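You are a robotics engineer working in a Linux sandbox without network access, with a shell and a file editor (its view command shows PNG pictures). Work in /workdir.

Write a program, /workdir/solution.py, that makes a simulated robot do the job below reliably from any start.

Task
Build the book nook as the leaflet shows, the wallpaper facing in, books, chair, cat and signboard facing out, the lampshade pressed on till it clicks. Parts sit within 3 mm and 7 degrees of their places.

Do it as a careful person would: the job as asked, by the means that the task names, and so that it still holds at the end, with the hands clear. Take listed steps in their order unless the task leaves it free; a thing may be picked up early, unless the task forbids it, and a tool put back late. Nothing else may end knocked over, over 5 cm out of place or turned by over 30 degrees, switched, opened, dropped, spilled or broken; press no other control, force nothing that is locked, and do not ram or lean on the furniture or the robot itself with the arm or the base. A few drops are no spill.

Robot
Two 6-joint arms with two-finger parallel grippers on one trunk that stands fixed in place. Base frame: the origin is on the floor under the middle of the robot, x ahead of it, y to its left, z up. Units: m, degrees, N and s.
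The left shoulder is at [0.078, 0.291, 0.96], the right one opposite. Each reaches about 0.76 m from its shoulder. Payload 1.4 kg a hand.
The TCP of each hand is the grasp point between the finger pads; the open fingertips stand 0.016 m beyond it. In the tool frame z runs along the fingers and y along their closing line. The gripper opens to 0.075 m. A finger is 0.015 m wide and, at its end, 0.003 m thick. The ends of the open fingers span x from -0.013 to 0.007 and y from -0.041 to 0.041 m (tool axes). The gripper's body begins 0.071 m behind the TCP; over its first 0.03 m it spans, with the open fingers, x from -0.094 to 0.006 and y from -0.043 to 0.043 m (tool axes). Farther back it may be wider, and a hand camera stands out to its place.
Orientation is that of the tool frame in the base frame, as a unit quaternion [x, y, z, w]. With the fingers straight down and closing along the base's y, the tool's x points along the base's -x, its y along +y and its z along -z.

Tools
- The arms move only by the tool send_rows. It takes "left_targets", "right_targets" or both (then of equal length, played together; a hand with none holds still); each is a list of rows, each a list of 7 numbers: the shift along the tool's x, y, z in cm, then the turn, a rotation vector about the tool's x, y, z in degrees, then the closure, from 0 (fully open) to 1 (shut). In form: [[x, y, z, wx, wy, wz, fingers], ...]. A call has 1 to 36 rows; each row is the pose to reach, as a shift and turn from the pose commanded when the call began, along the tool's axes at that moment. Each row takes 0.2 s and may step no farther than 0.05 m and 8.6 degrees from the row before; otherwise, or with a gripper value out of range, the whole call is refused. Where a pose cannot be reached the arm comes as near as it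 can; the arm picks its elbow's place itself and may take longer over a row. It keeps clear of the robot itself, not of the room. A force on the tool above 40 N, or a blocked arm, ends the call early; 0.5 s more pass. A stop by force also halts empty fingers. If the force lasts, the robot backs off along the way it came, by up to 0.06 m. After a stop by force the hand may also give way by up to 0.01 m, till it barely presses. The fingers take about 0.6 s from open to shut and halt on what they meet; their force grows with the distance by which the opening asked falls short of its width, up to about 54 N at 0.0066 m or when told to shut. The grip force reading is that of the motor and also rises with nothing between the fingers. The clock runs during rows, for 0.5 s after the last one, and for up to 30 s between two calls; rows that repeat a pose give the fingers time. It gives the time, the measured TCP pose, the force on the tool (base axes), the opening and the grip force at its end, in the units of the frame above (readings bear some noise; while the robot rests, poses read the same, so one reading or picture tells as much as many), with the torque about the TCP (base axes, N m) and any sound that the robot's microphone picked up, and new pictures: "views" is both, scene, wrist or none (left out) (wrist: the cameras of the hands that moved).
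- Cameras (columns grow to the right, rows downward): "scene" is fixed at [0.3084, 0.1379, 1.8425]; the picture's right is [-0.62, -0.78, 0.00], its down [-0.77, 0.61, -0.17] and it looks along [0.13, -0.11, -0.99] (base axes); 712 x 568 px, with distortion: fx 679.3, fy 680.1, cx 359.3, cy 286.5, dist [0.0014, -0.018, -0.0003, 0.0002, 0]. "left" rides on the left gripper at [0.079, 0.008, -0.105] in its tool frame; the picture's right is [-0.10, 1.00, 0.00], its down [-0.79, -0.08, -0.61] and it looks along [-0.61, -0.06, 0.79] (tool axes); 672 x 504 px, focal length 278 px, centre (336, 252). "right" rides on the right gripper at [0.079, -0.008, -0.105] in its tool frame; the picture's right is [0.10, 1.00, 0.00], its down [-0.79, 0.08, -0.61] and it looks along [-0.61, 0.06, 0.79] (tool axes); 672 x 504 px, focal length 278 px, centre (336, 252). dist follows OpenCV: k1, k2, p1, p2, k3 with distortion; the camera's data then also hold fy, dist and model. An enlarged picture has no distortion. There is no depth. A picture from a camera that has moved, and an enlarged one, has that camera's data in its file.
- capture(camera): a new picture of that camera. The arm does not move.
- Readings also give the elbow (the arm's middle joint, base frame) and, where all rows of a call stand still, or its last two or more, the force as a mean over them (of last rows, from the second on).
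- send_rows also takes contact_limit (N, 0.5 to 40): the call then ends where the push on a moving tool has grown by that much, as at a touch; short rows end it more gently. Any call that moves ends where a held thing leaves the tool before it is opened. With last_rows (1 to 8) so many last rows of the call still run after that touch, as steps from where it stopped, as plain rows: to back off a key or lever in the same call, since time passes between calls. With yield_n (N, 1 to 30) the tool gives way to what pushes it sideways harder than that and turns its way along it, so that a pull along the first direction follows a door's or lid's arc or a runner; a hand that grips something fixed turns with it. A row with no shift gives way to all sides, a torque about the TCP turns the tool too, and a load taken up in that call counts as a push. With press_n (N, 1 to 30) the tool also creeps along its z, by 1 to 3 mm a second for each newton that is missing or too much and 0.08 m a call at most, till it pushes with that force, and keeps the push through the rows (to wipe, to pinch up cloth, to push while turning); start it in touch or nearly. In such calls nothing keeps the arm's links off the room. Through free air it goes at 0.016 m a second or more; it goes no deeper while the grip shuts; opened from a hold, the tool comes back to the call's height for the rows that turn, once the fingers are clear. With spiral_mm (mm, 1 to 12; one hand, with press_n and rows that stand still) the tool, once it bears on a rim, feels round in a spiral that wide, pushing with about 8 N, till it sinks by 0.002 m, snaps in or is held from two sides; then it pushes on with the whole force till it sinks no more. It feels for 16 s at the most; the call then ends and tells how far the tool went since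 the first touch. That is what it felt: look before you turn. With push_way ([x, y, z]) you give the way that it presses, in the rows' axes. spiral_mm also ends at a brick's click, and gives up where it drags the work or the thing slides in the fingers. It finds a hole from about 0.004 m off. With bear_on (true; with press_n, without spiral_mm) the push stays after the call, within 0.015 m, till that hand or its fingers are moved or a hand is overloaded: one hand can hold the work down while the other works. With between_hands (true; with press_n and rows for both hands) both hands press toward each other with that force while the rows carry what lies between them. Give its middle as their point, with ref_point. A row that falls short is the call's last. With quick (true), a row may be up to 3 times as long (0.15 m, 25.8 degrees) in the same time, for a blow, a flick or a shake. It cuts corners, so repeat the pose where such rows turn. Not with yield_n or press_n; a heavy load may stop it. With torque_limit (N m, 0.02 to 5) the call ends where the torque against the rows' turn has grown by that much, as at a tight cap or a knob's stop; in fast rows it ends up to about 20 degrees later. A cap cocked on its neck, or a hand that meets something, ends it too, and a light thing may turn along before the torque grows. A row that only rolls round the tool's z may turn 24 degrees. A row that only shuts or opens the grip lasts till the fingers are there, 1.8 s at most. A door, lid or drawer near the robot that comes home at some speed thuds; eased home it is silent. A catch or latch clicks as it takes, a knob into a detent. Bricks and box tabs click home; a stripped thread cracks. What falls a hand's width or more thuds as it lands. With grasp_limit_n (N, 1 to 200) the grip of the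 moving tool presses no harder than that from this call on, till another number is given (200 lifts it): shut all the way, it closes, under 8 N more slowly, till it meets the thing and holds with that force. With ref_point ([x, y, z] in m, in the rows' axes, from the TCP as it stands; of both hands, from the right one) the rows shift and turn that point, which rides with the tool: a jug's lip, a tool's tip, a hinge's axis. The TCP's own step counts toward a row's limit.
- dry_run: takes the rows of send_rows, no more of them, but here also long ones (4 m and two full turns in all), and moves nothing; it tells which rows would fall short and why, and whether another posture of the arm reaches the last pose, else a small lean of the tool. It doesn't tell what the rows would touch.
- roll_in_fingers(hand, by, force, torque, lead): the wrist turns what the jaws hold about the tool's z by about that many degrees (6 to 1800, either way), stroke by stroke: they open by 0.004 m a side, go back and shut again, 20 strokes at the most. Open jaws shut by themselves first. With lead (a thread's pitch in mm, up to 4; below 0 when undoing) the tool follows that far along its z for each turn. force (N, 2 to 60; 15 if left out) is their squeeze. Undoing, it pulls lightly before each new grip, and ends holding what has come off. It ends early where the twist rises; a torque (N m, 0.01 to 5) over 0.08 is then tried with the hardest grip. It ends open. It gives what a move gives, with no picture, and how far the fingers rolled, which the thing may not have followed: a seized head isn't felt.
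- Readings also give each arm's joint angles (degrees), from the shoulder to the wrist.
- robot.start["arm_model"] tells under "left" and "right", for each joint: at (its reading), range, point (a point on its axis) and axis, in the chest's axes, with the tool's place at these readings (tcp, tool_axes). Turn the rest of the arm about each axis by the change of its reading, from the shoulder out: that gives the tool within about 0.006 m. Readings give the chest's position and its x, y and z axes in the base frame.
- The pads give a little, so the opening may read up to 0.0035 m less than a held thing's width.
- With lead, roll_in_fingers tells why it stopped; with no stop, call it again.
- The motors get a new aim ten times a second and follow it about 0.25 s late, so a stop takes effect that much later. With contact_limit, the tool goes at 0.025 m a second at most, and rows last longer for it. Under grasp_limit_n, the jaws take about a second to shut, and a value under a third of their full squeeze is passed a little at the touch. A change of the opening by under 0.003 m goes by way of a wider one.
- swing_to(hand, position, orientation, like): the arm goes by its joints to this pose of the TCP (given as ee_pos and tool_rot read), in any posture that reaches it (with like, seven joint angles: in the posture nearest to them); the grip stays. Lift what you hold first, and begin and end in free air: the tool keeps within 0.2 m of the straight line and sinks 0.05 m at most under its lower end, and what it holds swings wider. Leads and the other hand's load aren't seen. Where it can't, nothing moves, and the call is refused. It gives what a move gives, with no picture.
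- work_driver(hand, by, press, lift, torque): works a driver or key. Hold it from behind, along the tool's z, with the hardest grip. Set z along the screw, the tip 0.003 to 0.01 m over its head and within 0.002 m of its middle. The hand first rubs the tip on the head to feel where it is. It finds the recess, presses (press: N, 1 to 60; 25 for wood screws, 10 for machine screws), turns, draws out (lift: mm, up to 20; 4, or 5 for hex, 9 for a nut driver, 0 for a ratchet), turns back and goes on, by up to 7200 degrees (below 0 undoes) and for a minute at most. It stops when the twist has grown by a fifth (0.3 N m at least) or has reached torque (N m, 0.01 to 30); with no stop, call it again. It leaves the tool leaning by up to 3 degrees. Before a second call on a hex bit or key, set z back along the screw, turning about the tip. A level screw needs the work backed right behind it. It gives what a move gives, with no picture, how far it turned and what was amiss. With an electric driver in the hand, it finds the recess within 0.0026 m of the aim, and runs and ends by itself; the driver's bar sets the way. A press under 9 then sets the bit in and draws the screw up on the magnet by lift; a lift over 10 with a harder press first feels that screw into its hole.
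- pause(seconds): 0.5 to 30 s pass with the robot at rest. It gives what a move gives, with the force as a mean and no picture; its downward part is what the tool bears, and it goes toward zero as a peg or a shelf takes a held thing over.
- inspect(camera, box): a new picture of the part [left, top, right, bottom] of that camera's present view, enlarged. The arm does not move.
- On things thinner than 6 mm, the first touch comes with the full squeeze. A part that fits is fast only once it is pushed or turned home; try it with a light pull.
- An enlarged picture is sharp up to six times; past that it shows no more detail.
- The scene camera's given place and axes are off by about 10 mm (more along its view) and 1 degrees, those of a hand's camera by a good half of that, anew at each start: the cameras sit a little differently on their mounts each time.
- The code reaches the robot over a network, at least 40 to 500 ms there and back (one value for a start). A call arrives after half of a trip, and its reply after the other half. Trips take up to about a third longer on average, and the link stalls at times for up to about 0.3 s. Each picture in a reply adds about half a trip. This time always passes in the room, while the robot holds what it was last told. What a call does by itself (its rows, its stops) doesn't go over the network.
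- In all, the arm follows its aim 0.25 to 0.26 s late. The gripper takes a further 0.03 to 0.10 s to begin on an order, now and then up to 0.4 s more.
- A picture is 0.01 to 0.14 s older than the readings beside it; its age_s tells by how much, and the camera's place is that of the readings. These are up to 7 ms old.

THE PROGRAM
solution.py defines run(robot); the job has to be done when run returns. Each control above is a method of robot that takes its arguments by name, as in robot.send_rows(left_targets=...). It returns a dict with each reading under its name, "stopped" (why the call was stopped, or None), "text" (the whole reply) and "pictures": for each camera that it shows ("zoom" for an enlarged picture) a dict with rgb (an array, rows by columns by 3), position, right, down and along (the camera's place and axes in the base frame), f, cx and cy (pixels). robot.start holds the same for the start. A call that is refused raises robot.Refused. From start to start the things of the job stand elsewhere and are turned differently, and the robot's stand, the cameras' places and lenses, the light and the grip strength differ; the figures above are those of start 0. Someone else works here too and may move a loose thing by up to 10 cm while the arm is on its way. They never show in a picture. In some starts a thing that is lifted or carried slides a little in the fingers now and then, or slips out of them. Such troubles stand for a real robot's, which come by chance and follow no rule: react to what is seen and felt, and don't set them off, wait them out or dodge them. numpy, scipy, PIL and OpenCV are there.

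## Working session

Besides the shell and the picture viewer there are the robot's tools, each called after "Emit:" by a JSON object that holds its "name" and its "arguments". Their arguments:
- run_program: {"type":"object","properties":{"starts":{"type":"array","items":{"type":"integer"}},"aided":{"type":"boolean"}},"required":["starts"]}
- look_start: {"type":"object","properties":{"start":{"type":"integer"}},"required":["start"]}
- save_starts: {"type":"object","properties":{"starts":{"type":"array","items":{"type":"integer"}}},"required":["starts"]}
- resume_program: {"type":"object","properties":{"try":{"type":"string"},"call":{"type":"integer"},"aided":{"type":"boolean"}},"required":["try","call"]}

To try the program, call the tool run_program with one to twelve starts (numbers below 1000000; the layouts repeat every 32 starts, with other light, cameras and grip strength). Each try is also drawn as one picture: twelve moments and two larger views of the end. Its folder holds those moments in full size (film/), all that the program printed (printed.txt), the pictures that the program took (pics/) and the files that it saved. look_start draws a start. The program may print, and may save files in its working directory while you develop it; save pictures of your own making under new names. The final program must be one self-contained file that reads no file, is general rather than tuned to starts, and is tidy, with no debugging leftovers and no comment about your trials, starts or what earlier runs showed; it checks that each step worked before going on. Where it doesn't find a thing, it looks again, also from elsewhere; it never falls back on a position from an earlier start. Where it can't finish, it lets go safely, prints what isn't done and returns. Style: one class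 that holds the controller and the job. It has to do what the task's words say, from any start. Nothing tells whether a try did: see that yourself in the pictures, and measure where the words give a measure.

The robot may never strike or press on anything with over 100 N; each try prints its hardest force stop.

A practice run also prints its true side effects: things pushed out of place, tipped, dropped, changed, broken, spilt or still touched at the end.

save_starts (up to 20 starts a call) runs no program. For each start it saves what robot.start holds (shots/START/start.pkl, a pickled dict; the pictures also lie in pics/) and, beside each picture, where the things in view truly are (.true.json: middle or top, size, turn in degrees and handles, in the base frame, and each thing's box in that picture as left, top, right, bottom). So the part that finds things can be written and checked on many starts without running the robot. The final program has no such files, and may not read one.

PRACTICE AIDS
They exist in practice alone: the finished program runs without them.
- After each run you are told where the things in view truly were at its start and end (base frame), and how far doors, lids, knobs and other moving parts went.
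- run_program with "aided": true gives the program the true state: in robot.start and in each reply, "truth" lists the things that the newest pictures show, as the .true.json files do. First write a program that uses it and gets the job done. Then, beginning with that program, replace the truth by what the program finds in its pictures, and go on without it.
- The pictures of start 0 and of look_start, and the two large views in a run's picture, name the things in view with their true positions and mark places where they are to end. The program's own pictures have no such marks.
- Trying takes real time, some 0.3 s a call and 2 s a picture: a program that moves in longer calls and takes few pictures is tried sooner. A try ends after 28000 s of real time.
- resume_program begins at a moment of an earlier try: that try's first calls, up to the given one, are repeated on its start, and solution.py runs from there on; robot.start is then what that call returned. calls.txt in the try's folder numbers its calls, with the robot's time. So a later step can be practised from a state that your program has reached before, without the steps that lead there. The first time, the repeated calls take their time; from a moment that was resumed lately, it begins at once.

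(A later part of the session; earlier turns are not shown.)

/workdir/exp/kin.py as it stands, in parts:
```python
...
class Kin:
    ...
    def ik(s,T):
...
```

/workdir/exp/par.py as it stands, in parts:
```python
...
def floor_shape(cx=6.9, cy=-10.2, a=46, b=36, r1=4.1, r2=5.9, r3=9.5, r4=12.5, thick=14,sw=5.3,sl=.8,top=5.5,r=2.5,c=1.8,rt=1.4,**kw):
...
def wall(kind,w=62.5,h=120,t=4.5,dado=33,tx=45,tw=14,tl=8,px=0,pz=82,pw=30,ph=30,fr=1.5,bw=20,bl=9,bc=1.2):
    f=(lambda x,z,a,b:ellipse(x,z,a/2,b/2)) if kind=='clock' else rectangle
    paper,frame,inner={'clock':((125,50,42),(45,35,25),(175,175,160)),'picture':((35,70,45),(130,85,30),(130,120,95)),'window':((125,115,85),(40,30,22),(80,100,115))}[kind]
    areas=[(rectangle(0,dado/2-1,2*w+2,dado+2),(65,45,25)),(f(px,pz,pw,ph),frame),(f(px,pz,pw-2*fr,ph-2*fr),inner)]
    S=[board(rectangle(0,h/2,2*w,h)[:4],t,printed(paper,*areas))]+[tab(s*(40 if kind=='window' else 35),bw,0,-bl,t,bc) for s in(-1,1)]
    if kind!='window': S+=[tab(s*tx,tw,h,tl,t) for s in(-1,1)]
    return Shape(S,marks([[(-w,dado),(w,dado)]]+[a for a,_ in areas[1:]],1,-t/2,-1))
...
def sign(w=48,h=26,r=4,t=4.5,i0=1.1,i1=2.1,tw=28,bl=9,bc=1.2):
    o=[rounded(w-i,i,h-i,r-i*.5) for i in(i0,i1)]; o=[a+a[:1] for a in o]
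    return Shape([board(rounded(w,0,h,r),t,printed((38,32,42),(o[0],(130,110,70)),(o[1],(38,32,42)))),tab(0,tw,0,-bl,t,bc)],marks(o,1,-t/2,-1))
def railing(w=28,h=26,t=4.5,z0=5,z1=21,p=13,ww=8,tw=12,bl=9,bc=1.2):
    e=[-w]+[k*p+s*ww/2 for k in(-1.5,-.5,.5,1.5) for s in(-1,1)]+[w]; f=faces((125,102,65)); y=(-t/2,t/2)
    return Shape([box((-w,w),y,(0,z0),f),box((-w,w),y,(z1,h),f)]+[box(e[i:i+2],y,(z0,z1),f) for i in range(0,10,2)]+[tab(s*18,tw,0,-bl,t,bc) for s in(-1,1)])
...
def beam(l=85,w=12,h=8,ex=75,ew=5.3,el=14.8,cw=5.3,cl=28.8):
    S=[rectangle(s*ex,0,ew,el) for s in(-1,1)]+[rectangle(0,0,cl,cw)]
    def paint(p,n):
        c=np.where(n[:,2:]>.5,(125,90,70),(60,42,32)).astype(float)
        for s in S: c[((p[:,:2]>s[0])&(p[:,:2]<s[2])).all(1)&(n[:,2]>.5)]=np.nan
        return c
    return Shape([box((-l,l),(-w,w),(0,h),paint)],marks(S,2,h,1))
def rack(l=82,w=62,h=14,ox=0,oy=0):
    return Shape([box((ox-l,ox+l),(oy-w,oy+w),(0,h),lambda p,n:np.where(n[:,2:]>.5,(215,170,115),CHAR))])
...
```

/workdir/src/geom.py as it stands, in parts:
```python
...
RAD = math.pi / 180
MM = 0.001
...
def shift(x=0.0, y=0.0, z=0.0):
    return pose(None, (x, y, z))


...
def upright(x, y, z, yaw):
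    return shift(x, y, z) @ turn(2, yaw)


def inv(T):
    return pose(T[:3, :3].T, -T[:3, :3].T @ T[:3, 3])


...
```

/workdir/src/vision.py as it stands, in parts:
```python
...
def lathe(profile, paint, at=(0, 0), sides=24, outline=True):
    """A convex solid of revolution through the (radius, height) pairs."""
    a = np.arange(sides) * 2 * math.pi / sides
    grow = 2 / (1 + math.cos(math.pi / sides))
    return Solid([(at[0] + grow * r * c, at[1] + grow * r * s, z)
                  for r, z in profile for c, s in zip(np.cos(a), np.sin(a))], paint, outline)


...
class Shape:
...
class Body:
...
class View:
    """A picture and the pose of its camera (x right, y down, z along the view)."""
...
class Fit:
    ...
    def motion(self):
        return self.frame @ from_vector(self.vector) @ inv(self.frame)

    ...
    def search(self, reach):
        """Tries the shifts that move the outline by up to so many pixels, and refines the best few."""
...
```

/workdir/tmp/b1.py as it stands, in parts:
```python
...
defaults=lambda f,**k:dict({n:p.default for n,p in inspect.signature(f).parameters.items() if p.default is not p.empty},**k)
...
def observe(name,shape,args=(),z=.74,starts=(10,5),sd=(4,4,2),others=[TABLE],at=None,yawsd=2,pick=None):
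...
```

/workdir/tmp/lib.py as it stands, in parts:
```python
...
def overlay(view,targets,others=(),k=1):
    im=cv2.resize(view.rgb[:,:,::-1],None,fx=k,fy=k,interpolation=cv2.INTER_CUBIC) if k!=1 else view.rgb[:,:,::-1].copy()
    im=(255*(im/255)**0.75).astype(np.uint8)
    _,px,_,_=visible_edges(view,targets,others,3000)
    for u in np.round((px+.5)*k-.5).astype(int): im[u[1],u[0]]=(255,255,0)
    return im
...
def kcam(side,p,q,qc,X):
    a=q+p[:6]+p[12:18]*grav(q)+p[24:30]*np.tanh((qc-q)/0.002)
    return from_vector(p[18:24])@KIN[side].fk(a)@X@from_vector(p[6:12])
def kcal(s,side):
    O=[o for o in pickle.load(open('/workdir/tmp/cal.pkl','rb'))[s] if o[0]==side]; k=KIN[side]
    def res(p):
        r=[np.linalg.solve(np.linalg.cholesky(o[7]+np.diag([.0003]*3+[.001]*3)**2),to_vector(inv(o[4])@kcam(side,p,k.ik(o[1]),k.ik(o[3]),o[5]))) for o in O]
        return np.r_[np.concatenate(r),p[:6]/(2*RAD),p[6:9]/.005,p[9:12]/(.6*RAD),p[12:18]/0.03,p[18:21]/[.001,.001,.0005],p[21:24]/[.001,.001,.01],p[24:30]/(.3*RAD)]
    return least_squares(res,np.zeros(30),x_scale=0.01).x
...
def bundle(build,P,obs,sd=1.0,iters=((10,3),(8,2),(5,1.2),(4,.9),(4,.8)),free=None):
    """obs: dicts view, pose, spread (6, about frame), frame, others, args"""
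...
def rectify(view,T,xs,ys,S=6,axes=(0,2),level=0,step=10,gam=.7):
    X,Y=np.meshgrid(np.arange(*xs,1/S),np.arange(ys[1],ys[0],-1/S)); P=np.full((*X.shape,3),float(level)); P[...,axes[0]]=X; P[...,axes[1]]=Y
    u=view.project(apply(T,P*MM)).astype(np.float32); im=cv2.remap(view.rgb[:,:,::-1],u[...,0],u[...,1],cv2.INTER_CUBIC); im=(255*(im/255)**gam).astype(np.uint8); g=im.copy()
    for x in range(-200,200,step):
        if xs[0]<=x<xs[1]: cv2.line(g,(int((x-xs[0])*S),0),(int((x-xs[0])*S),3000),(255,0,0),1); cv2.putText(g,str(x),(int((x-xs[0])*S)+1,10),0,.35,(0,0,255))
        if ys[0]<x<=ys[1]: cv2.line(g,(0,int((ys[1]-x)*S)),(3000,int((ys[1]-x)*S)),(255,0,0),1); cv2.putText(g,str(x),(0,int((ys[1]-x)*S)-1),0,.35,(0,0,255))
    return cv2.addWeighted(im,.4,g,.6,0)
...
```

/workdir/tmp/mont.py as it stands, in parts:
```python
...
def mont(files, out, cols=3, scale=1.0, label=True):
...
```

View /workdir/tmp/a.png

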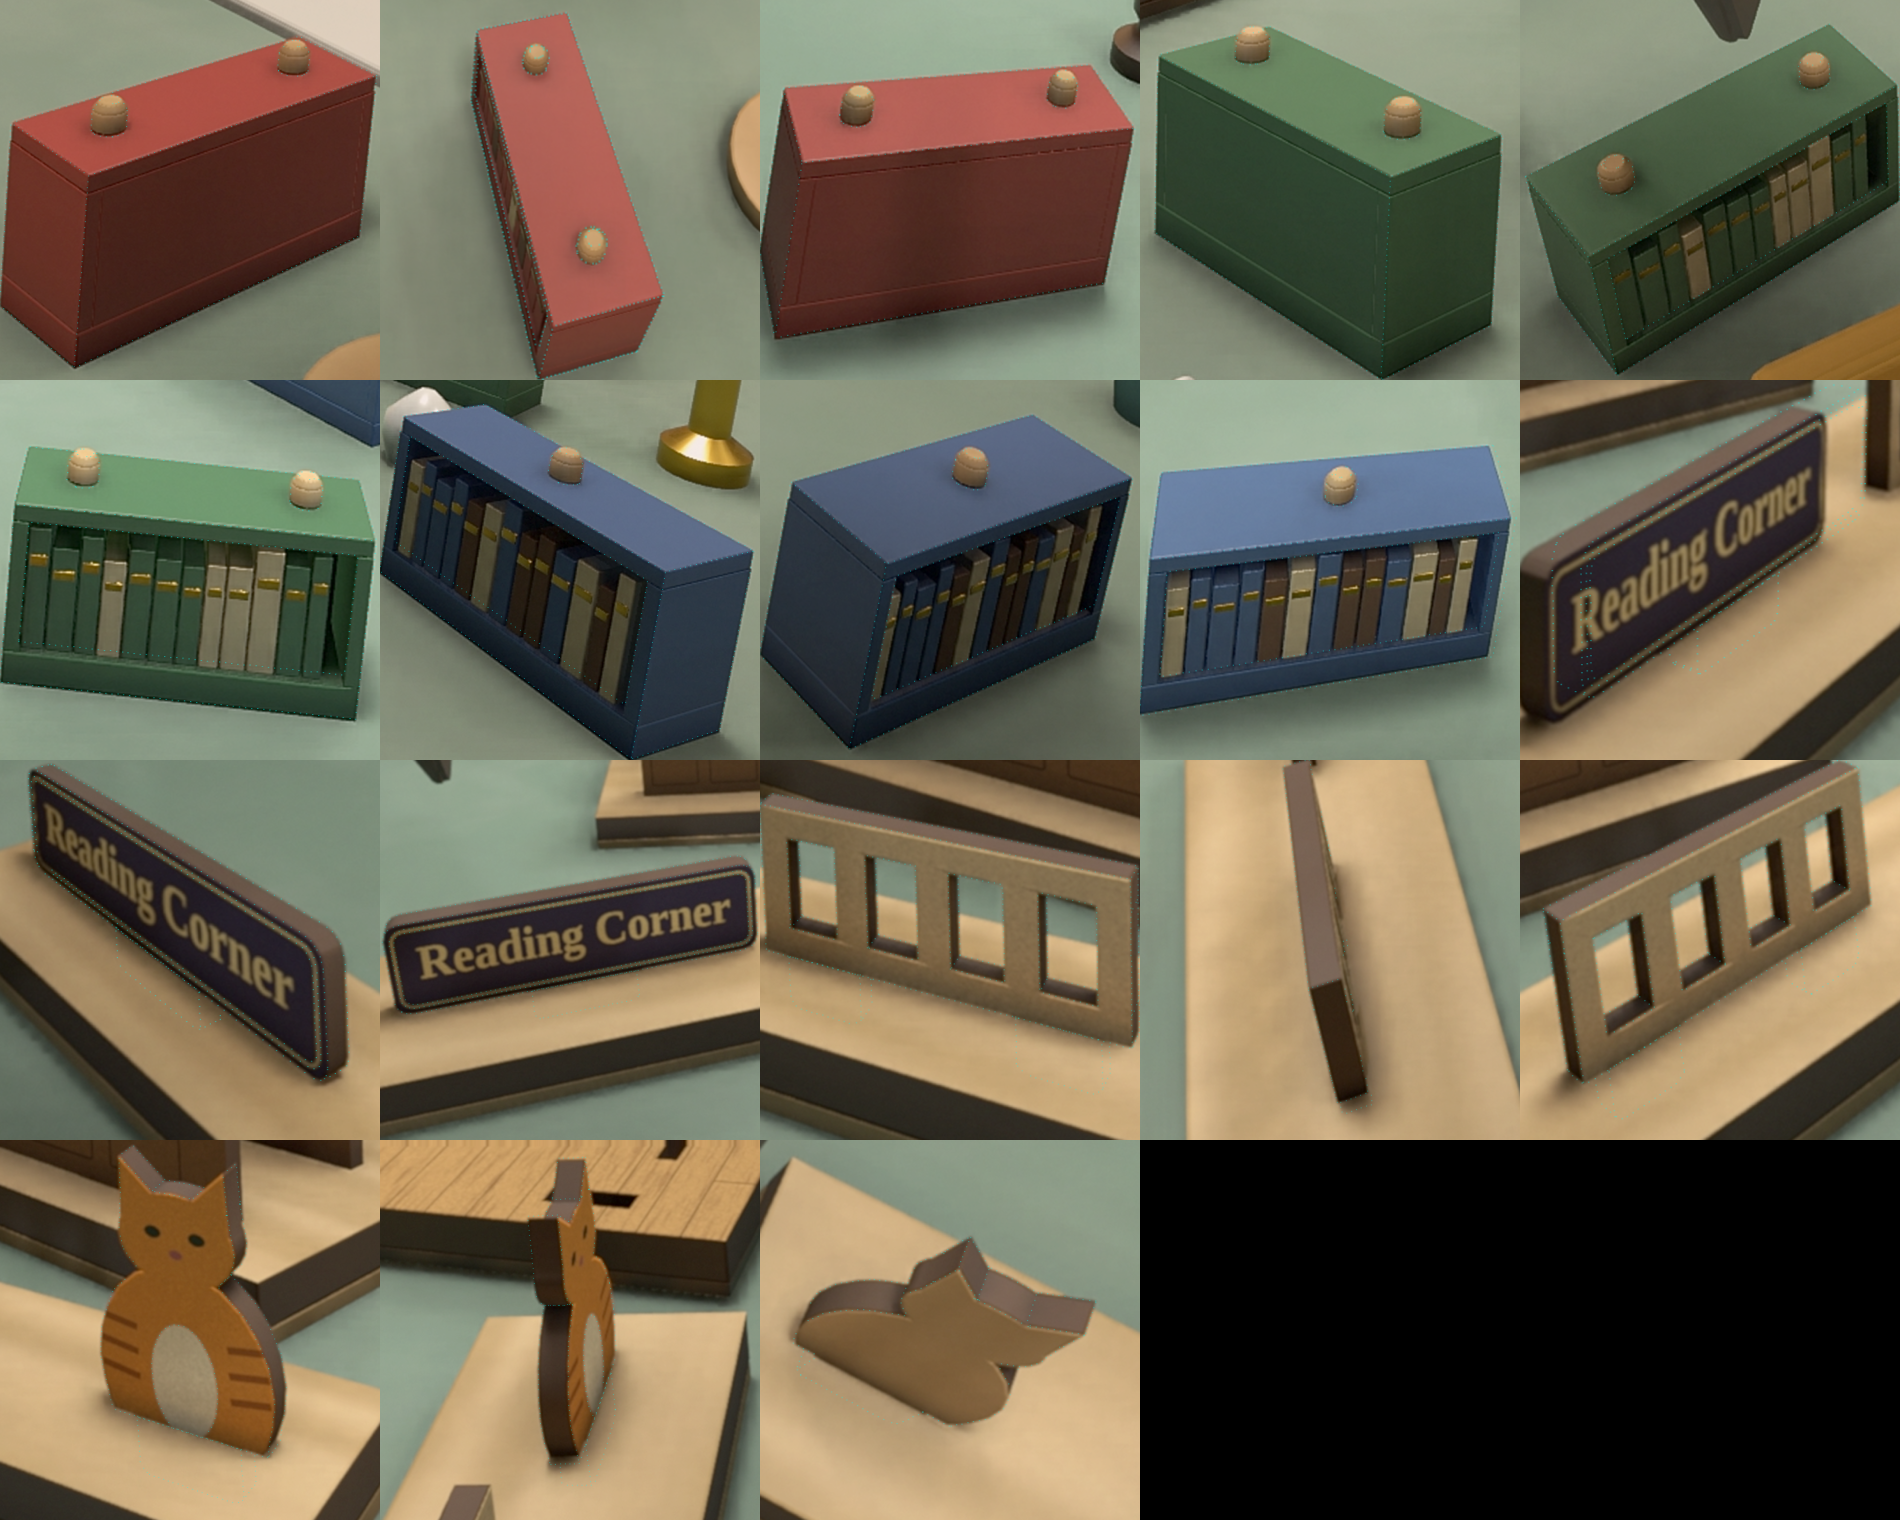

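```bash
cd /workdir && cat > tmp/b3.py <<'EOF'
exec(open('tmp/b1.py').read().split("if __name__")[0])
ims=[]
def peg(x,y,z,top=4.7,r=2.45,c=2,rt=1.1,paint=PEG): return lathe([(r,z),(r,z+top-c),((r+rt)/2+.3,z+top-c*.38),(rt,z+top)],paint,(x,y),16)
cal=pickle.load(open('tmp/cal.pkl','rb'))
D=pickle.load(open('runs/005_start10/D.pkl','rb')); print([type(x) for x in D['views'][0]],D['floor'],len(D['views']),len(cal[10]))
obs=[]
for s in (10,5,0):
    D=pickle.load(open(f'runs/005_start{s}/D.pkl','rb')); c={a:kcal(s,a) for a in KIN}
    F=D['floor'] if isinstance(D['floor'],np.ndarray) else upright(*D['floor']['centre'][:2],.754,D['floor']['yaw']*RAD)
    for v in D['views'][::3]:
        side=v[0]; Ts=[x for x in v if isinstance(x,np.ndarray) and x.shape==(4,4)]; pic=[x for x in v if isinstance(x,dict)][-1]
        X=inv(Ts[0])@View(pic).given; q=KIN[side].ik(Ts[0]); qc=KIN[side].ik(Ts[1])
        if q is None or qc is None: continue
        view=View(pic,kcam(side,c[side],q,qc,X)); f=Fit([Body(floor_shape(top=4.7,r=2.45,c=2,rt=1.1),F)],[(view,[])],F,[.003]*3+[.01]*3).search(15)
        T=f.motion@F
        if f.support>.6: obs.append(dict(view=view,pose=T,frame=T,spread=[.002]*3+[.01]*3))
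print(len(obs))
P=defaults(floor_shape,top=4.7,r=2.45,c=2,rt=1.1); P.update({f'{a}{i}':0 for a in'xy' for i in range(7)})
bundle(floor_shape,P,obs,iters=((5,1.5),(4,1),(4,.8),(4,.8)))
mont([overlay(o['view'],[o['body']]) for o in obs[:4]],'tmp/a.png',2)
EOF
time python3 tmp/b3.py
```

```text
[<class 'str'>, <class 'numpy.ndarray'>, <class 'numpy.ndarray'>, <class 'numpy.ndarray'>, <class 'dict'>, <class 'dict'>] {'position': array([0.23, 0.08, 1.77]), 'right': array([-0.31, -0.95,  0.  ]), 'down': array([-0.93,  0.3 , -0.22]), 'along': array([ 0.2 , -0.07, -0.98]), 'f': 2717.9, 'cx': 428.5, 'cy': 422.4, 'age_s': 0.034, 'rgb': array([[[150, 167, 141],
        [148, 164, 139],
        [144, 160, 135],
        ...,
        [144, 160, 134],
        [140, 156, 129],
        [141, 155, 130]],

       [[150, 167, 141],
        [148, 163, 138],
        [145, 160, 136],
        ...,
        [145, 161, 134],
        [144, 159, 132],
        [140, 154, 128]],

       [[146, 162, 137],
        [143, 158, 133],
        [143, 159, 134],
        ...,
        [148, 164, 137],
        [147, 163, 136],
        [145, 160, 133]],

       ...,

       [[237, 192, 138],
        [235, 189, 136],
        [235, 189, 136],
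        ...,
        [130, 147, 122],
        [130, 147, 121],
        [129, 147, 121]],

       [[238, 192, 139],
        [237, 190, 137],
        [238, 191, 138],
        ...,
        [131, 148, 123],
        [130, 147, 122],
        [130, 148, 122]],

       [[236, 189, 137],
        [235, 187, 136],
        [239, 191, 138],
        ...,
        [131, 148, 123],
        [130, 147, 122],
        [130, 146, 122]]], shape=(571, 712, 3), dtype=uint8)} 24 24Traceback (most recent call last):
  File "/workdir/tmp/b3.py", line 9, in <module>
    F=D['floor'] if isinstance(D['floor'],np.ndarray) else upright(*D['floor']['centre'][:2],.754,D['floor']['yaw']*RAD)
                                                                    ~~~~~~~~~~^^^^^^^^^^
KeyError: 'centre'

real	0m4.009s
user	0m3.747s
sys	0m0.409s
```

```bash
cd /workdir && grep -n "views'\].append\|D\['views'\]\|append" exp/e2.py | head; python3 - <<'EOF'
s=open('/workdir/tmp/b3.py').read()
s=s.replace("D=pickle.load(open('runs/005_start10/D.pkl','rb')); print([type(x) for x in D['views'][0]],D['floor'],len(D['views']),len(cal[10]))\n","")
s=s.replace("F=D['floor'] if isinstance(D['floor'],np.ndarray) else upright(*D['floor']['centre'][:2],.754,D['floor']['yaw']*RAD)","F=upright(*{10:(.51,.015,.754,-90*RAD),5:(.51,.029,.754,-89*RAD),0:(.563,.114,.754,-87*RAD)}[s])")
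s=s.replace("pic=[x for x in v if isinstance(x,dict)][-1]","pic=[x for x in v if isinstance(x,dict) and 'rgb' in x][-1]").replace("qc=KIN[side].ik(Ts[1])","qc=KIN[side].ik(Ts[-1])")
open('/workdir/tmp/b3.py','w').write(s)
EOF
time python3 tmp/b3.py 2>&1 | cut -c1-600
```

```text
15:        D['grip'].append((R.T,cl,zoom(robot,'scene',sc,apply(R.T,cube([-0.0,0,-0.10],[0.11,0.09,0.13])))))
19:    D['views']=[]
35:            D['views'].append((arm.side,arm.T,arm.q,arm.cmd,p,z))
24
cx=6.98, cy=-9.93, a=45.91, b=35.91, r1=4.13, r2=5.76, r3=9.47, r4=12.40, thick=13.18, sw=5.32, sl=0.83, top=5.57, r=2.49, c=3.06, rt=0.06, x0=-0.04, x1=-0.04, x2=0.02, x3=-0.03, x4=-0.03, x5=-0.06, x6=0.00, y0=0.09, y1=0.00, y2=0.08, y3=0.09, y4=0.02, y5=0.03, y6=0.06  sup [0.98 0.95 0.97 0.98 0.96 0.97 0.92 0.97 0.99 0.98 0.99 0.98 0.98 0.99 0.96 0.96 0.99 0.99 0.98 0.99 0.98 0.98 0.97 0.97]
real	7m36.811s
user	6m43.978s
sys	0m46.923s
```

```bash
cd /workdir && cat > tmp/b4.py <<'EOF'
exec(open('tmp/b1.py').read().split("if __name__")[0])
ims=[cv2.convertScaleAbs(pic['rgb'][:,:,::-1],alpha=1.3) for s,k,pic,cam,c,yaw in V if ('wall' in k or 'beam' in k) and (s==10 or 'wind' in k)]
ims+=[cv2.imread(f'runs/009_start10/pics/{n}.png') for n in('003_left','005_left','008_left','009_scene')]
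mont(ims,'tmp/a.png',4,.72)
EOF
time python3 tmp/b4.py 2>&1 | cut -c1-600
```

```text
real	0m3.330s
user	0m1.835s
sys	0m0.626s
```

View /workdir/tmp/a.png

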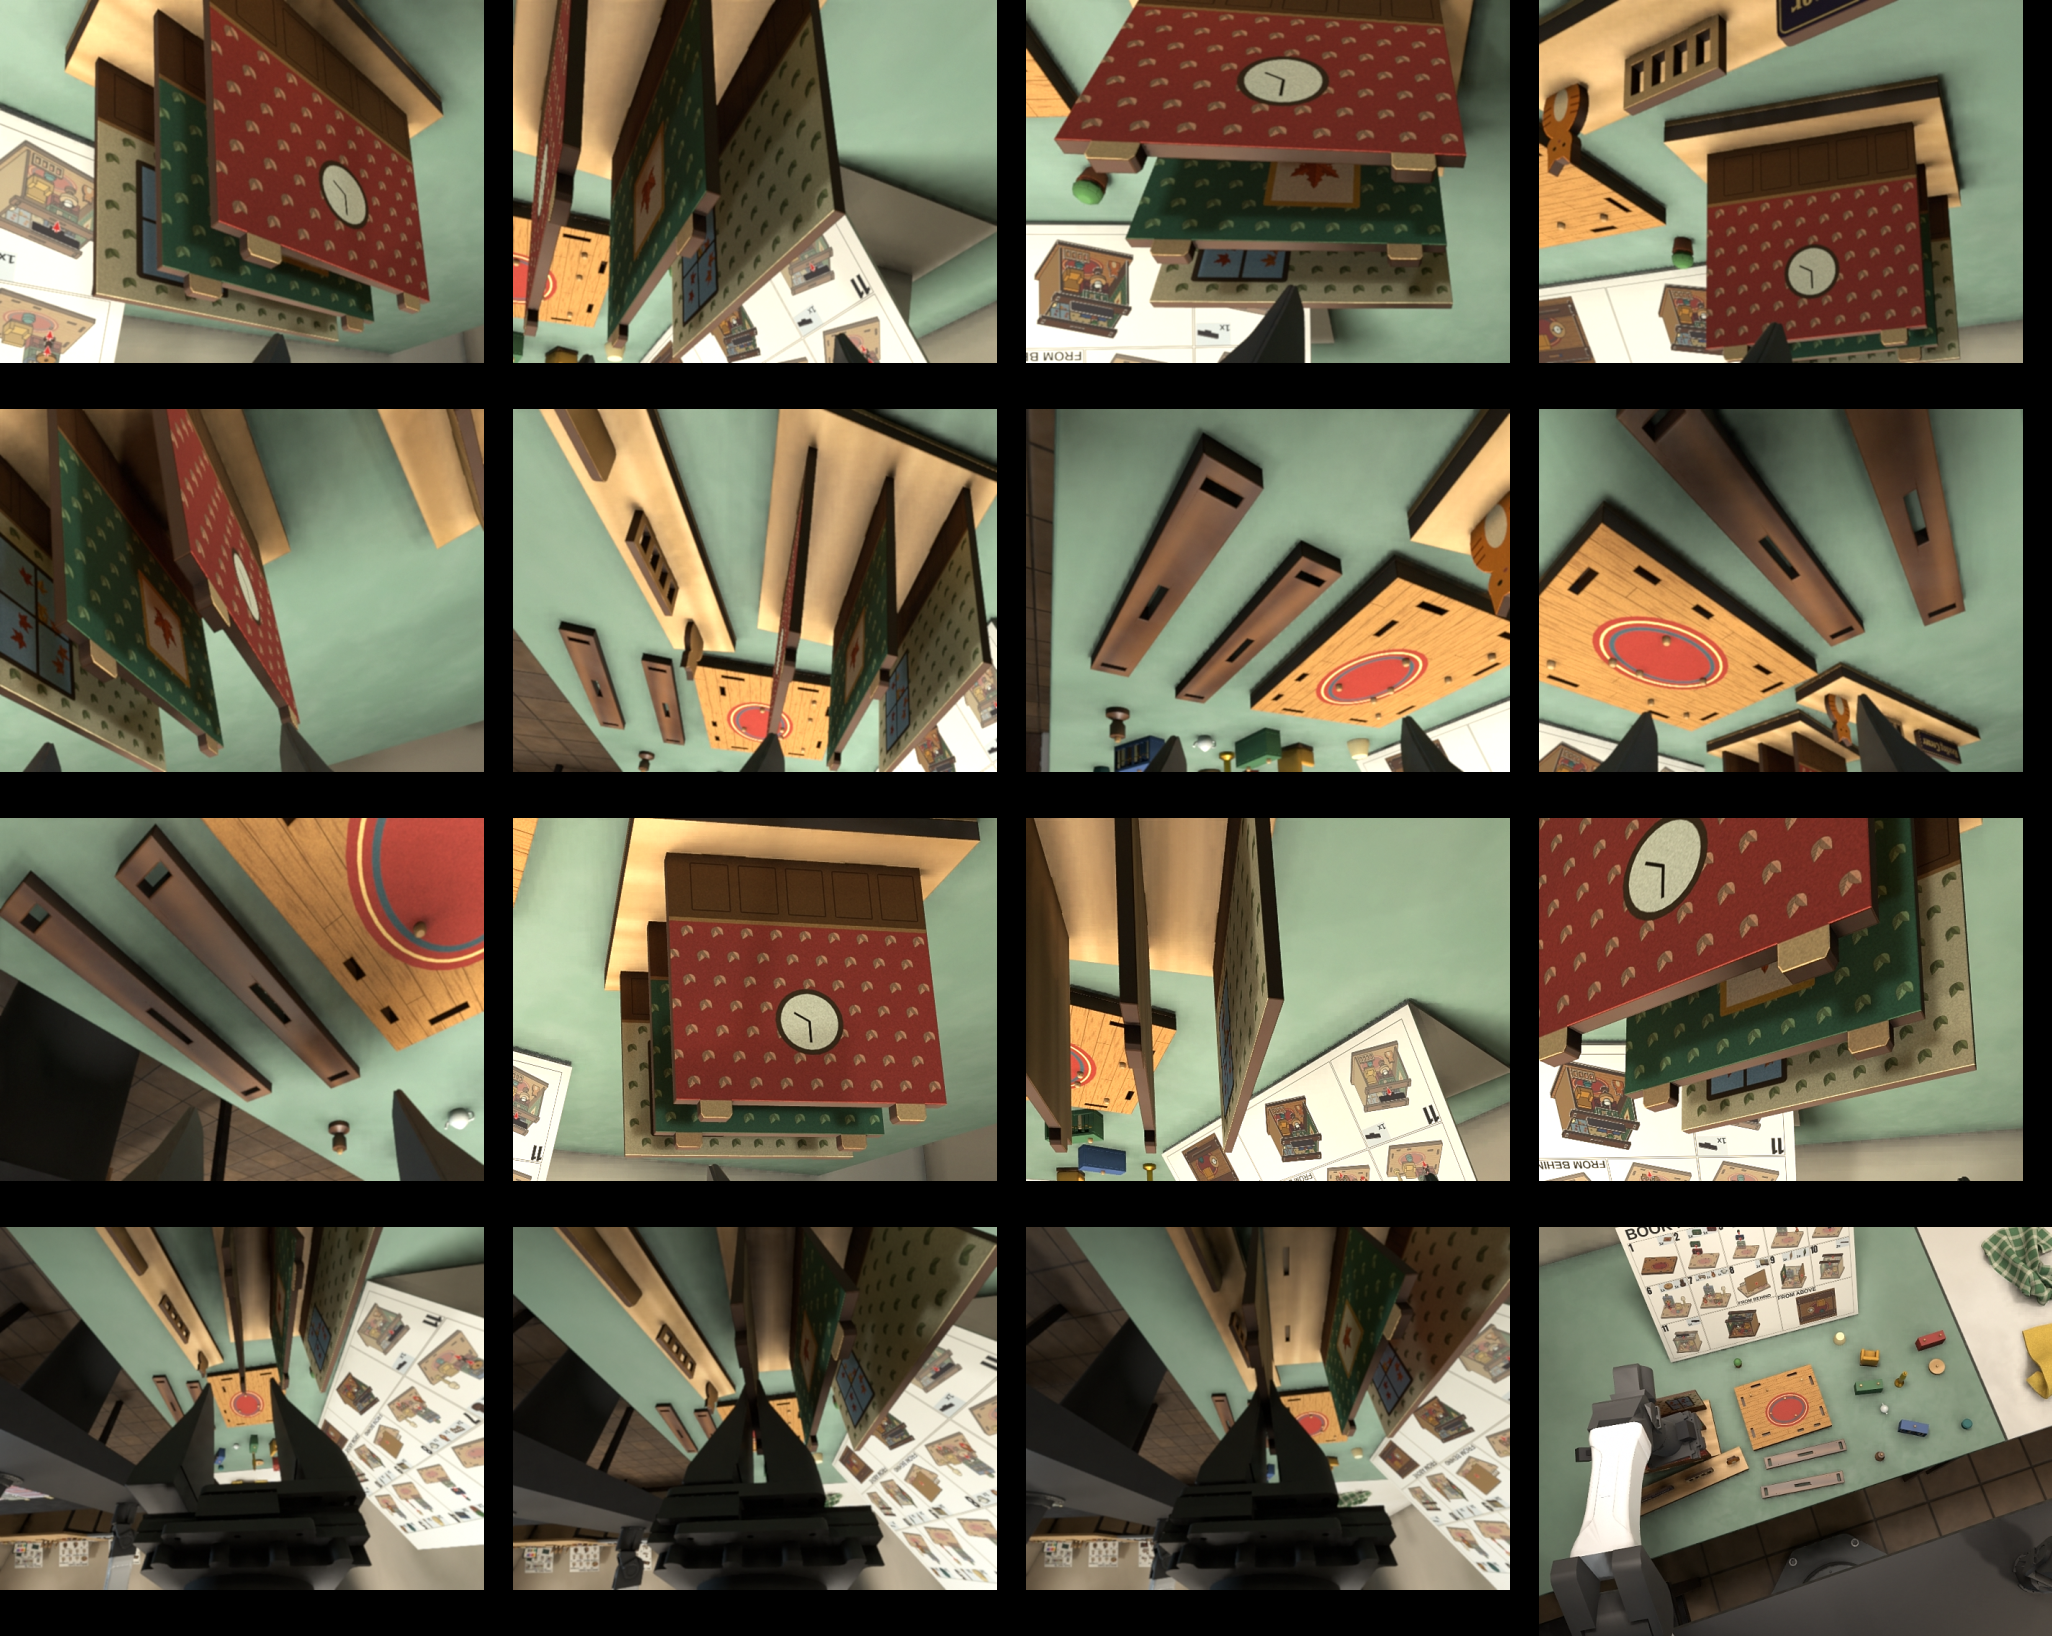

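```bash
cd /workdir && cat > tmp/b5.py <<'EOF'
exec(open('tmp/b1.py').read().split("if __name__")[0])
import copy
def moved(shape,d):
    d=np.array(d,float); S=[]
    for s in shape.solids:
        t=copy.copy(s); t.points=s.points+d*MM; t.centre=s.centre+d*MM; t.planes=s.planes.copy(); t.planes[:,3]-=s.planes[:,:3]@d*MM; t.edges=s.edges[:0]
        if callable(s.paint): t.paint=lambda p,n,f=s.paint:f(p-d,n)
        S.append(t)
    e=shape.edges.copy(); e[:,:2]+=d*MM
    return S,e
def group(*items):
    m=[moved(*i) for i in items]; return Shape(sum([a for a,_ in m],[]),*[e for _,e in m])
def big(l=82,w=62,rh=14,ox=0,oy=0,gap=42,h=120,t=4.8,dado=33,tx=45,tw=14,tl=8,cz=82,cw=30,cf=1.5,pz=82,pw=40,ph=44,pf=2.5,wx=33,wz=77,ww=46,wh=60,wf=2.5,W=72,sw=62.5):
    k=dict(h=h,t=t,dado=dado,tx=tx,tw=tw,tl=tl)
    return group((rack(l,w,rh,ox,oy),(0,0,-rh)),(wall('clock',w=sw,pz=cz,pw=cw,ph=cw,fr=cf,**k),(0,-gap,0)),(wall('picture',w=sw,pz=pz,pw=pw,ph=ph,fr=pf,**k),(0,0,0)),(wall('window',w=W,px=wx,pz=wz,pw=ww,ph=wh,fr=wf,**k),(0,gap,0)))
at={10:upright(.563,.238,.754,-94*RAD),5:upright(.561,.259,.754,-73*RAD)@shift(0,-.042)}
obs=observe('window wall',big(),at=at)+observe('clock wall',big(),at=at)
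P=defaults(big); P=bundle(big,P,obs,sd=3,iters=((25,8),(20,5),(10,3),(8,2),(5,1.2),(4,.9),(4,.8)),free=[k for k in P if k!='sw'])
mont([overlay(o['view'],[o['body']]) for o in obs],'tmp/a.png',4,.75)
EOF
time python3 tmp/b5.py 2>&1 | cut -c1-600
```

```text
l=80.12, w=59.91, rh=9.69, ox=0.01, oy=-0.13, gap=42.04, h=120.20, t=4.94, dado=34.97, tx=45.02, tw=13.89, tl=8.04, cz=82.15, cw=31.88, cf=2.36, pz=79.02, pw=38.25?, ph=42.61?, pf=3.12, wx=33.12, wz=77.14, ww=45.95, wh=61.90, wf=2.81, W=71.95  sup [0.91 0.77 0.87 0.92 0.94 0.91 0.86 0.75 0.76 0.85 0.94 0.94]
real	1m38.098s
user	1m25.748s
sys	0m11.165s
```

View /workdir/tmp/a.png

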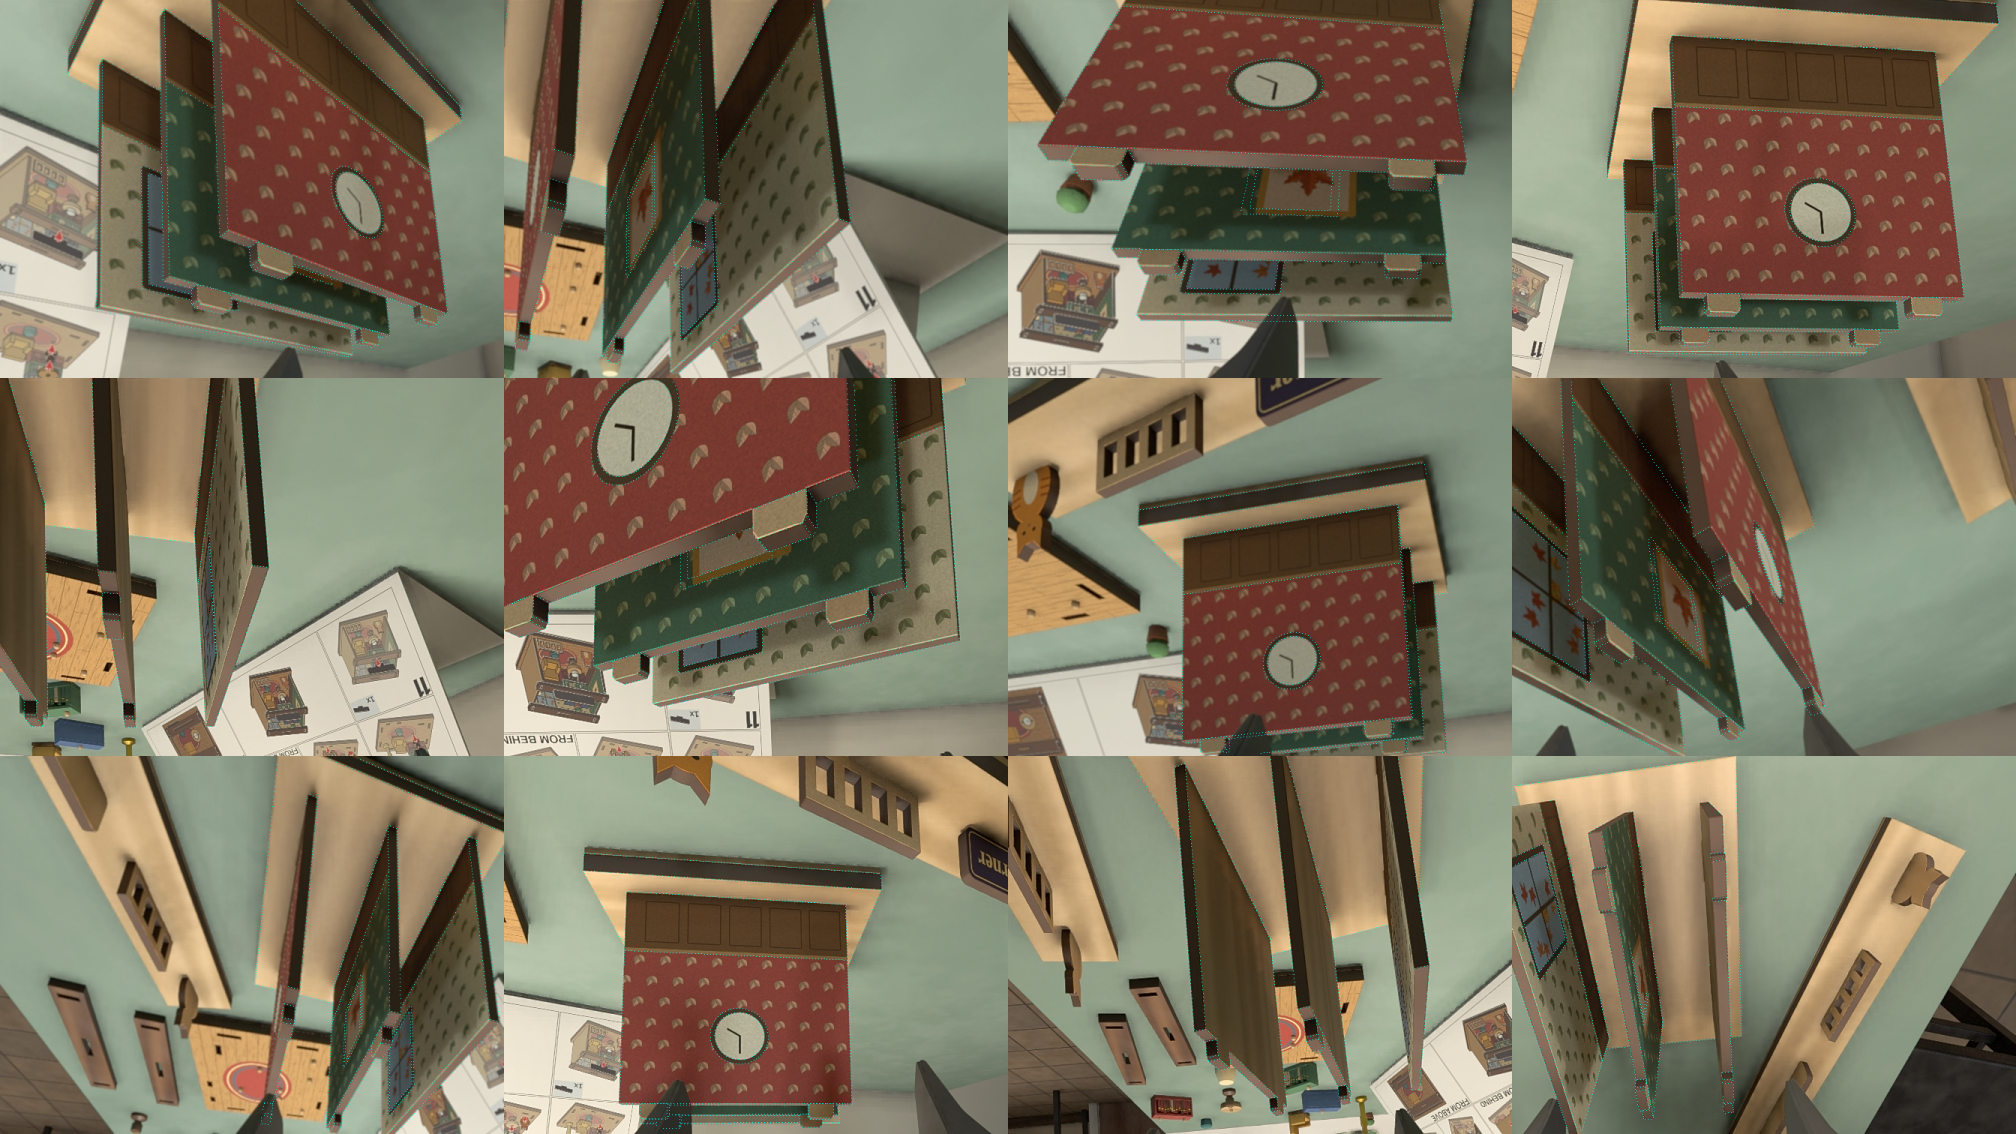

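```bash
cd /workdir && cat > tmp/b6.py <<'EOF'
exec(open('tmp/b5.py').read().split("at={10")[0])
at={10:upright(.563,.238,.754,-94*RAD),5:upright(.561,.259,.754,-73*RAD)@shift(0,-.042)}
B=big(l=80,w=60,t=4.9,dado=35,cw=32,cf=2.4,wh=62)
obs=observe('window wall',B,at=at)+observe('clock wall',B,at=at)
ims=[rectify(obs[i]['view'],obs[i]['pose'],(-65,65),(20,130),S=4,level=-2.5) for i in(1,7,2)]
def small(l=120,w=17,ox=0,a=105,b=72): return group((rack(l,w,10,ox,0),(0,0,-10)),(sign(t=4.9),(-a,0,0)),(railing(t=4.9),(0,0,0)),(cat(t=4.9),(b,0,0)))
R={10:upright(.437,.216,.754,-80*RAD)}
ims2=[]
for o in obs[:6]+obs[6:]:
    pass
o=[o for o in obs][8]
f=Fit([Body(railing(),R[10])],[(o['view'],[])],R[10],[.004,.004,.002,.003,.003,.03]).search(20); T=f.motion@R[10]; print(f.support)
ims2=[rectify(o['view'],T,(-190,120),(-30,30),S=4,axes=(0,1),level=0)]
D=pickle.load(open('runs/006_start10/D.pkl','rb')); v=View(D['sc']); F=upright(.51,.015,.754,-90*RAD)
f=Fit([Body(FLOOR,F)],[(v,[])],F,[.01,.01,.01,.003,.003,.03]).search(20); v.pose=inv(f.motion)@v.pose; print(f.support)
ims2+=[rectify(v,R[10],(-190,120),(-30,30),S=4,axes=(0,1),level=0)]
cv2.imwrite('tmp/b.png',np.concatenate(ims2)); mont(ims,'tmp/a.png',3)
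a,b=cv2.imread('tmp/a.png'),cv2.imread('tmp/b.png'); o=np.zeros((a.shape[0]+b.shape[0],max(a.shape[1],b.shape[1]),3),np.uint8); o[:a.shape[0],:a.shape[1]]=a; o[a.shape[0]:,:b.shape[1]]=b; cv2.imwrite('tmp/a.png',o)
obs=observe('beam',beam(),starts=(10,),at={10:upright(.343,.026,.74,-97*RAD)}); P=defaults(beam); print([o['pose'][:3,3] for o in obs]); bundle(beam,P,obs,free=[k for k in P if k!='ex'])
EOF
time python3 tmp/b6.py 2>&1 | cut -c1-600
```

```text
0.5160063747827086
0.9262563251984264
[array([0.34, 0.03, 0.74]), array([0.34, 0.03, 0.74]), array([0.34, 0.03, 0.74])]
l=84.92, w=11.95, h=8.74, ew=5.54, el=15.28, cw=5.43, cl=30.30?  sup [0.97 0.98 0.98]
real	0m7.444s
user	0m6.983s
sys	0m0.637s
```

View /workdir/tmp/a.png

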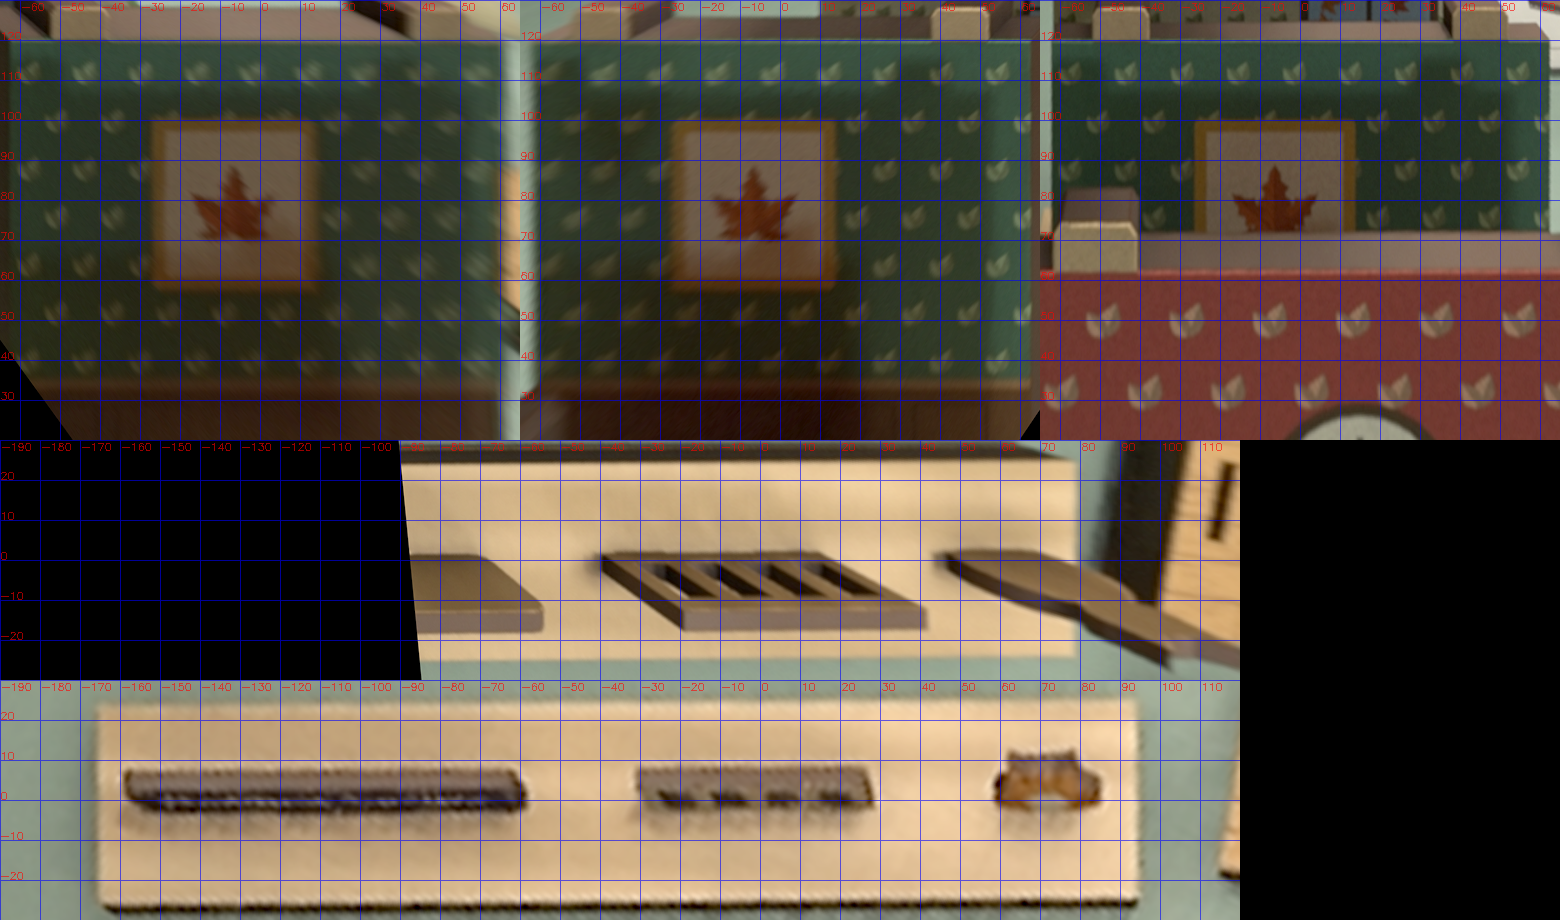

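```bash
cd /workdir && cat > tmp/b7.py <<'EOF'
exec(open('tmp/b1.py').read().split("if __name__")[0])
ims=[]
for s in (10,5):
    D=pickle.load(open(f'runs/006_start{s}/D.pkl','rb'))
    for side,T,gap,pic in D['fing']:
        if (s,side) in((10,'left'),(5,'right')): ims.append((255*(pic['rgb'][:,:,::-1]/255)**.5).astype(np.uint8))
mont(ims,'tmp/a.png',3)
EOF
time python3 tmp/b7.py 2>&1 | cut -c1-600
```

```text
real	0m2.462s
user	0m1.870s
sys	0m0.780s
```

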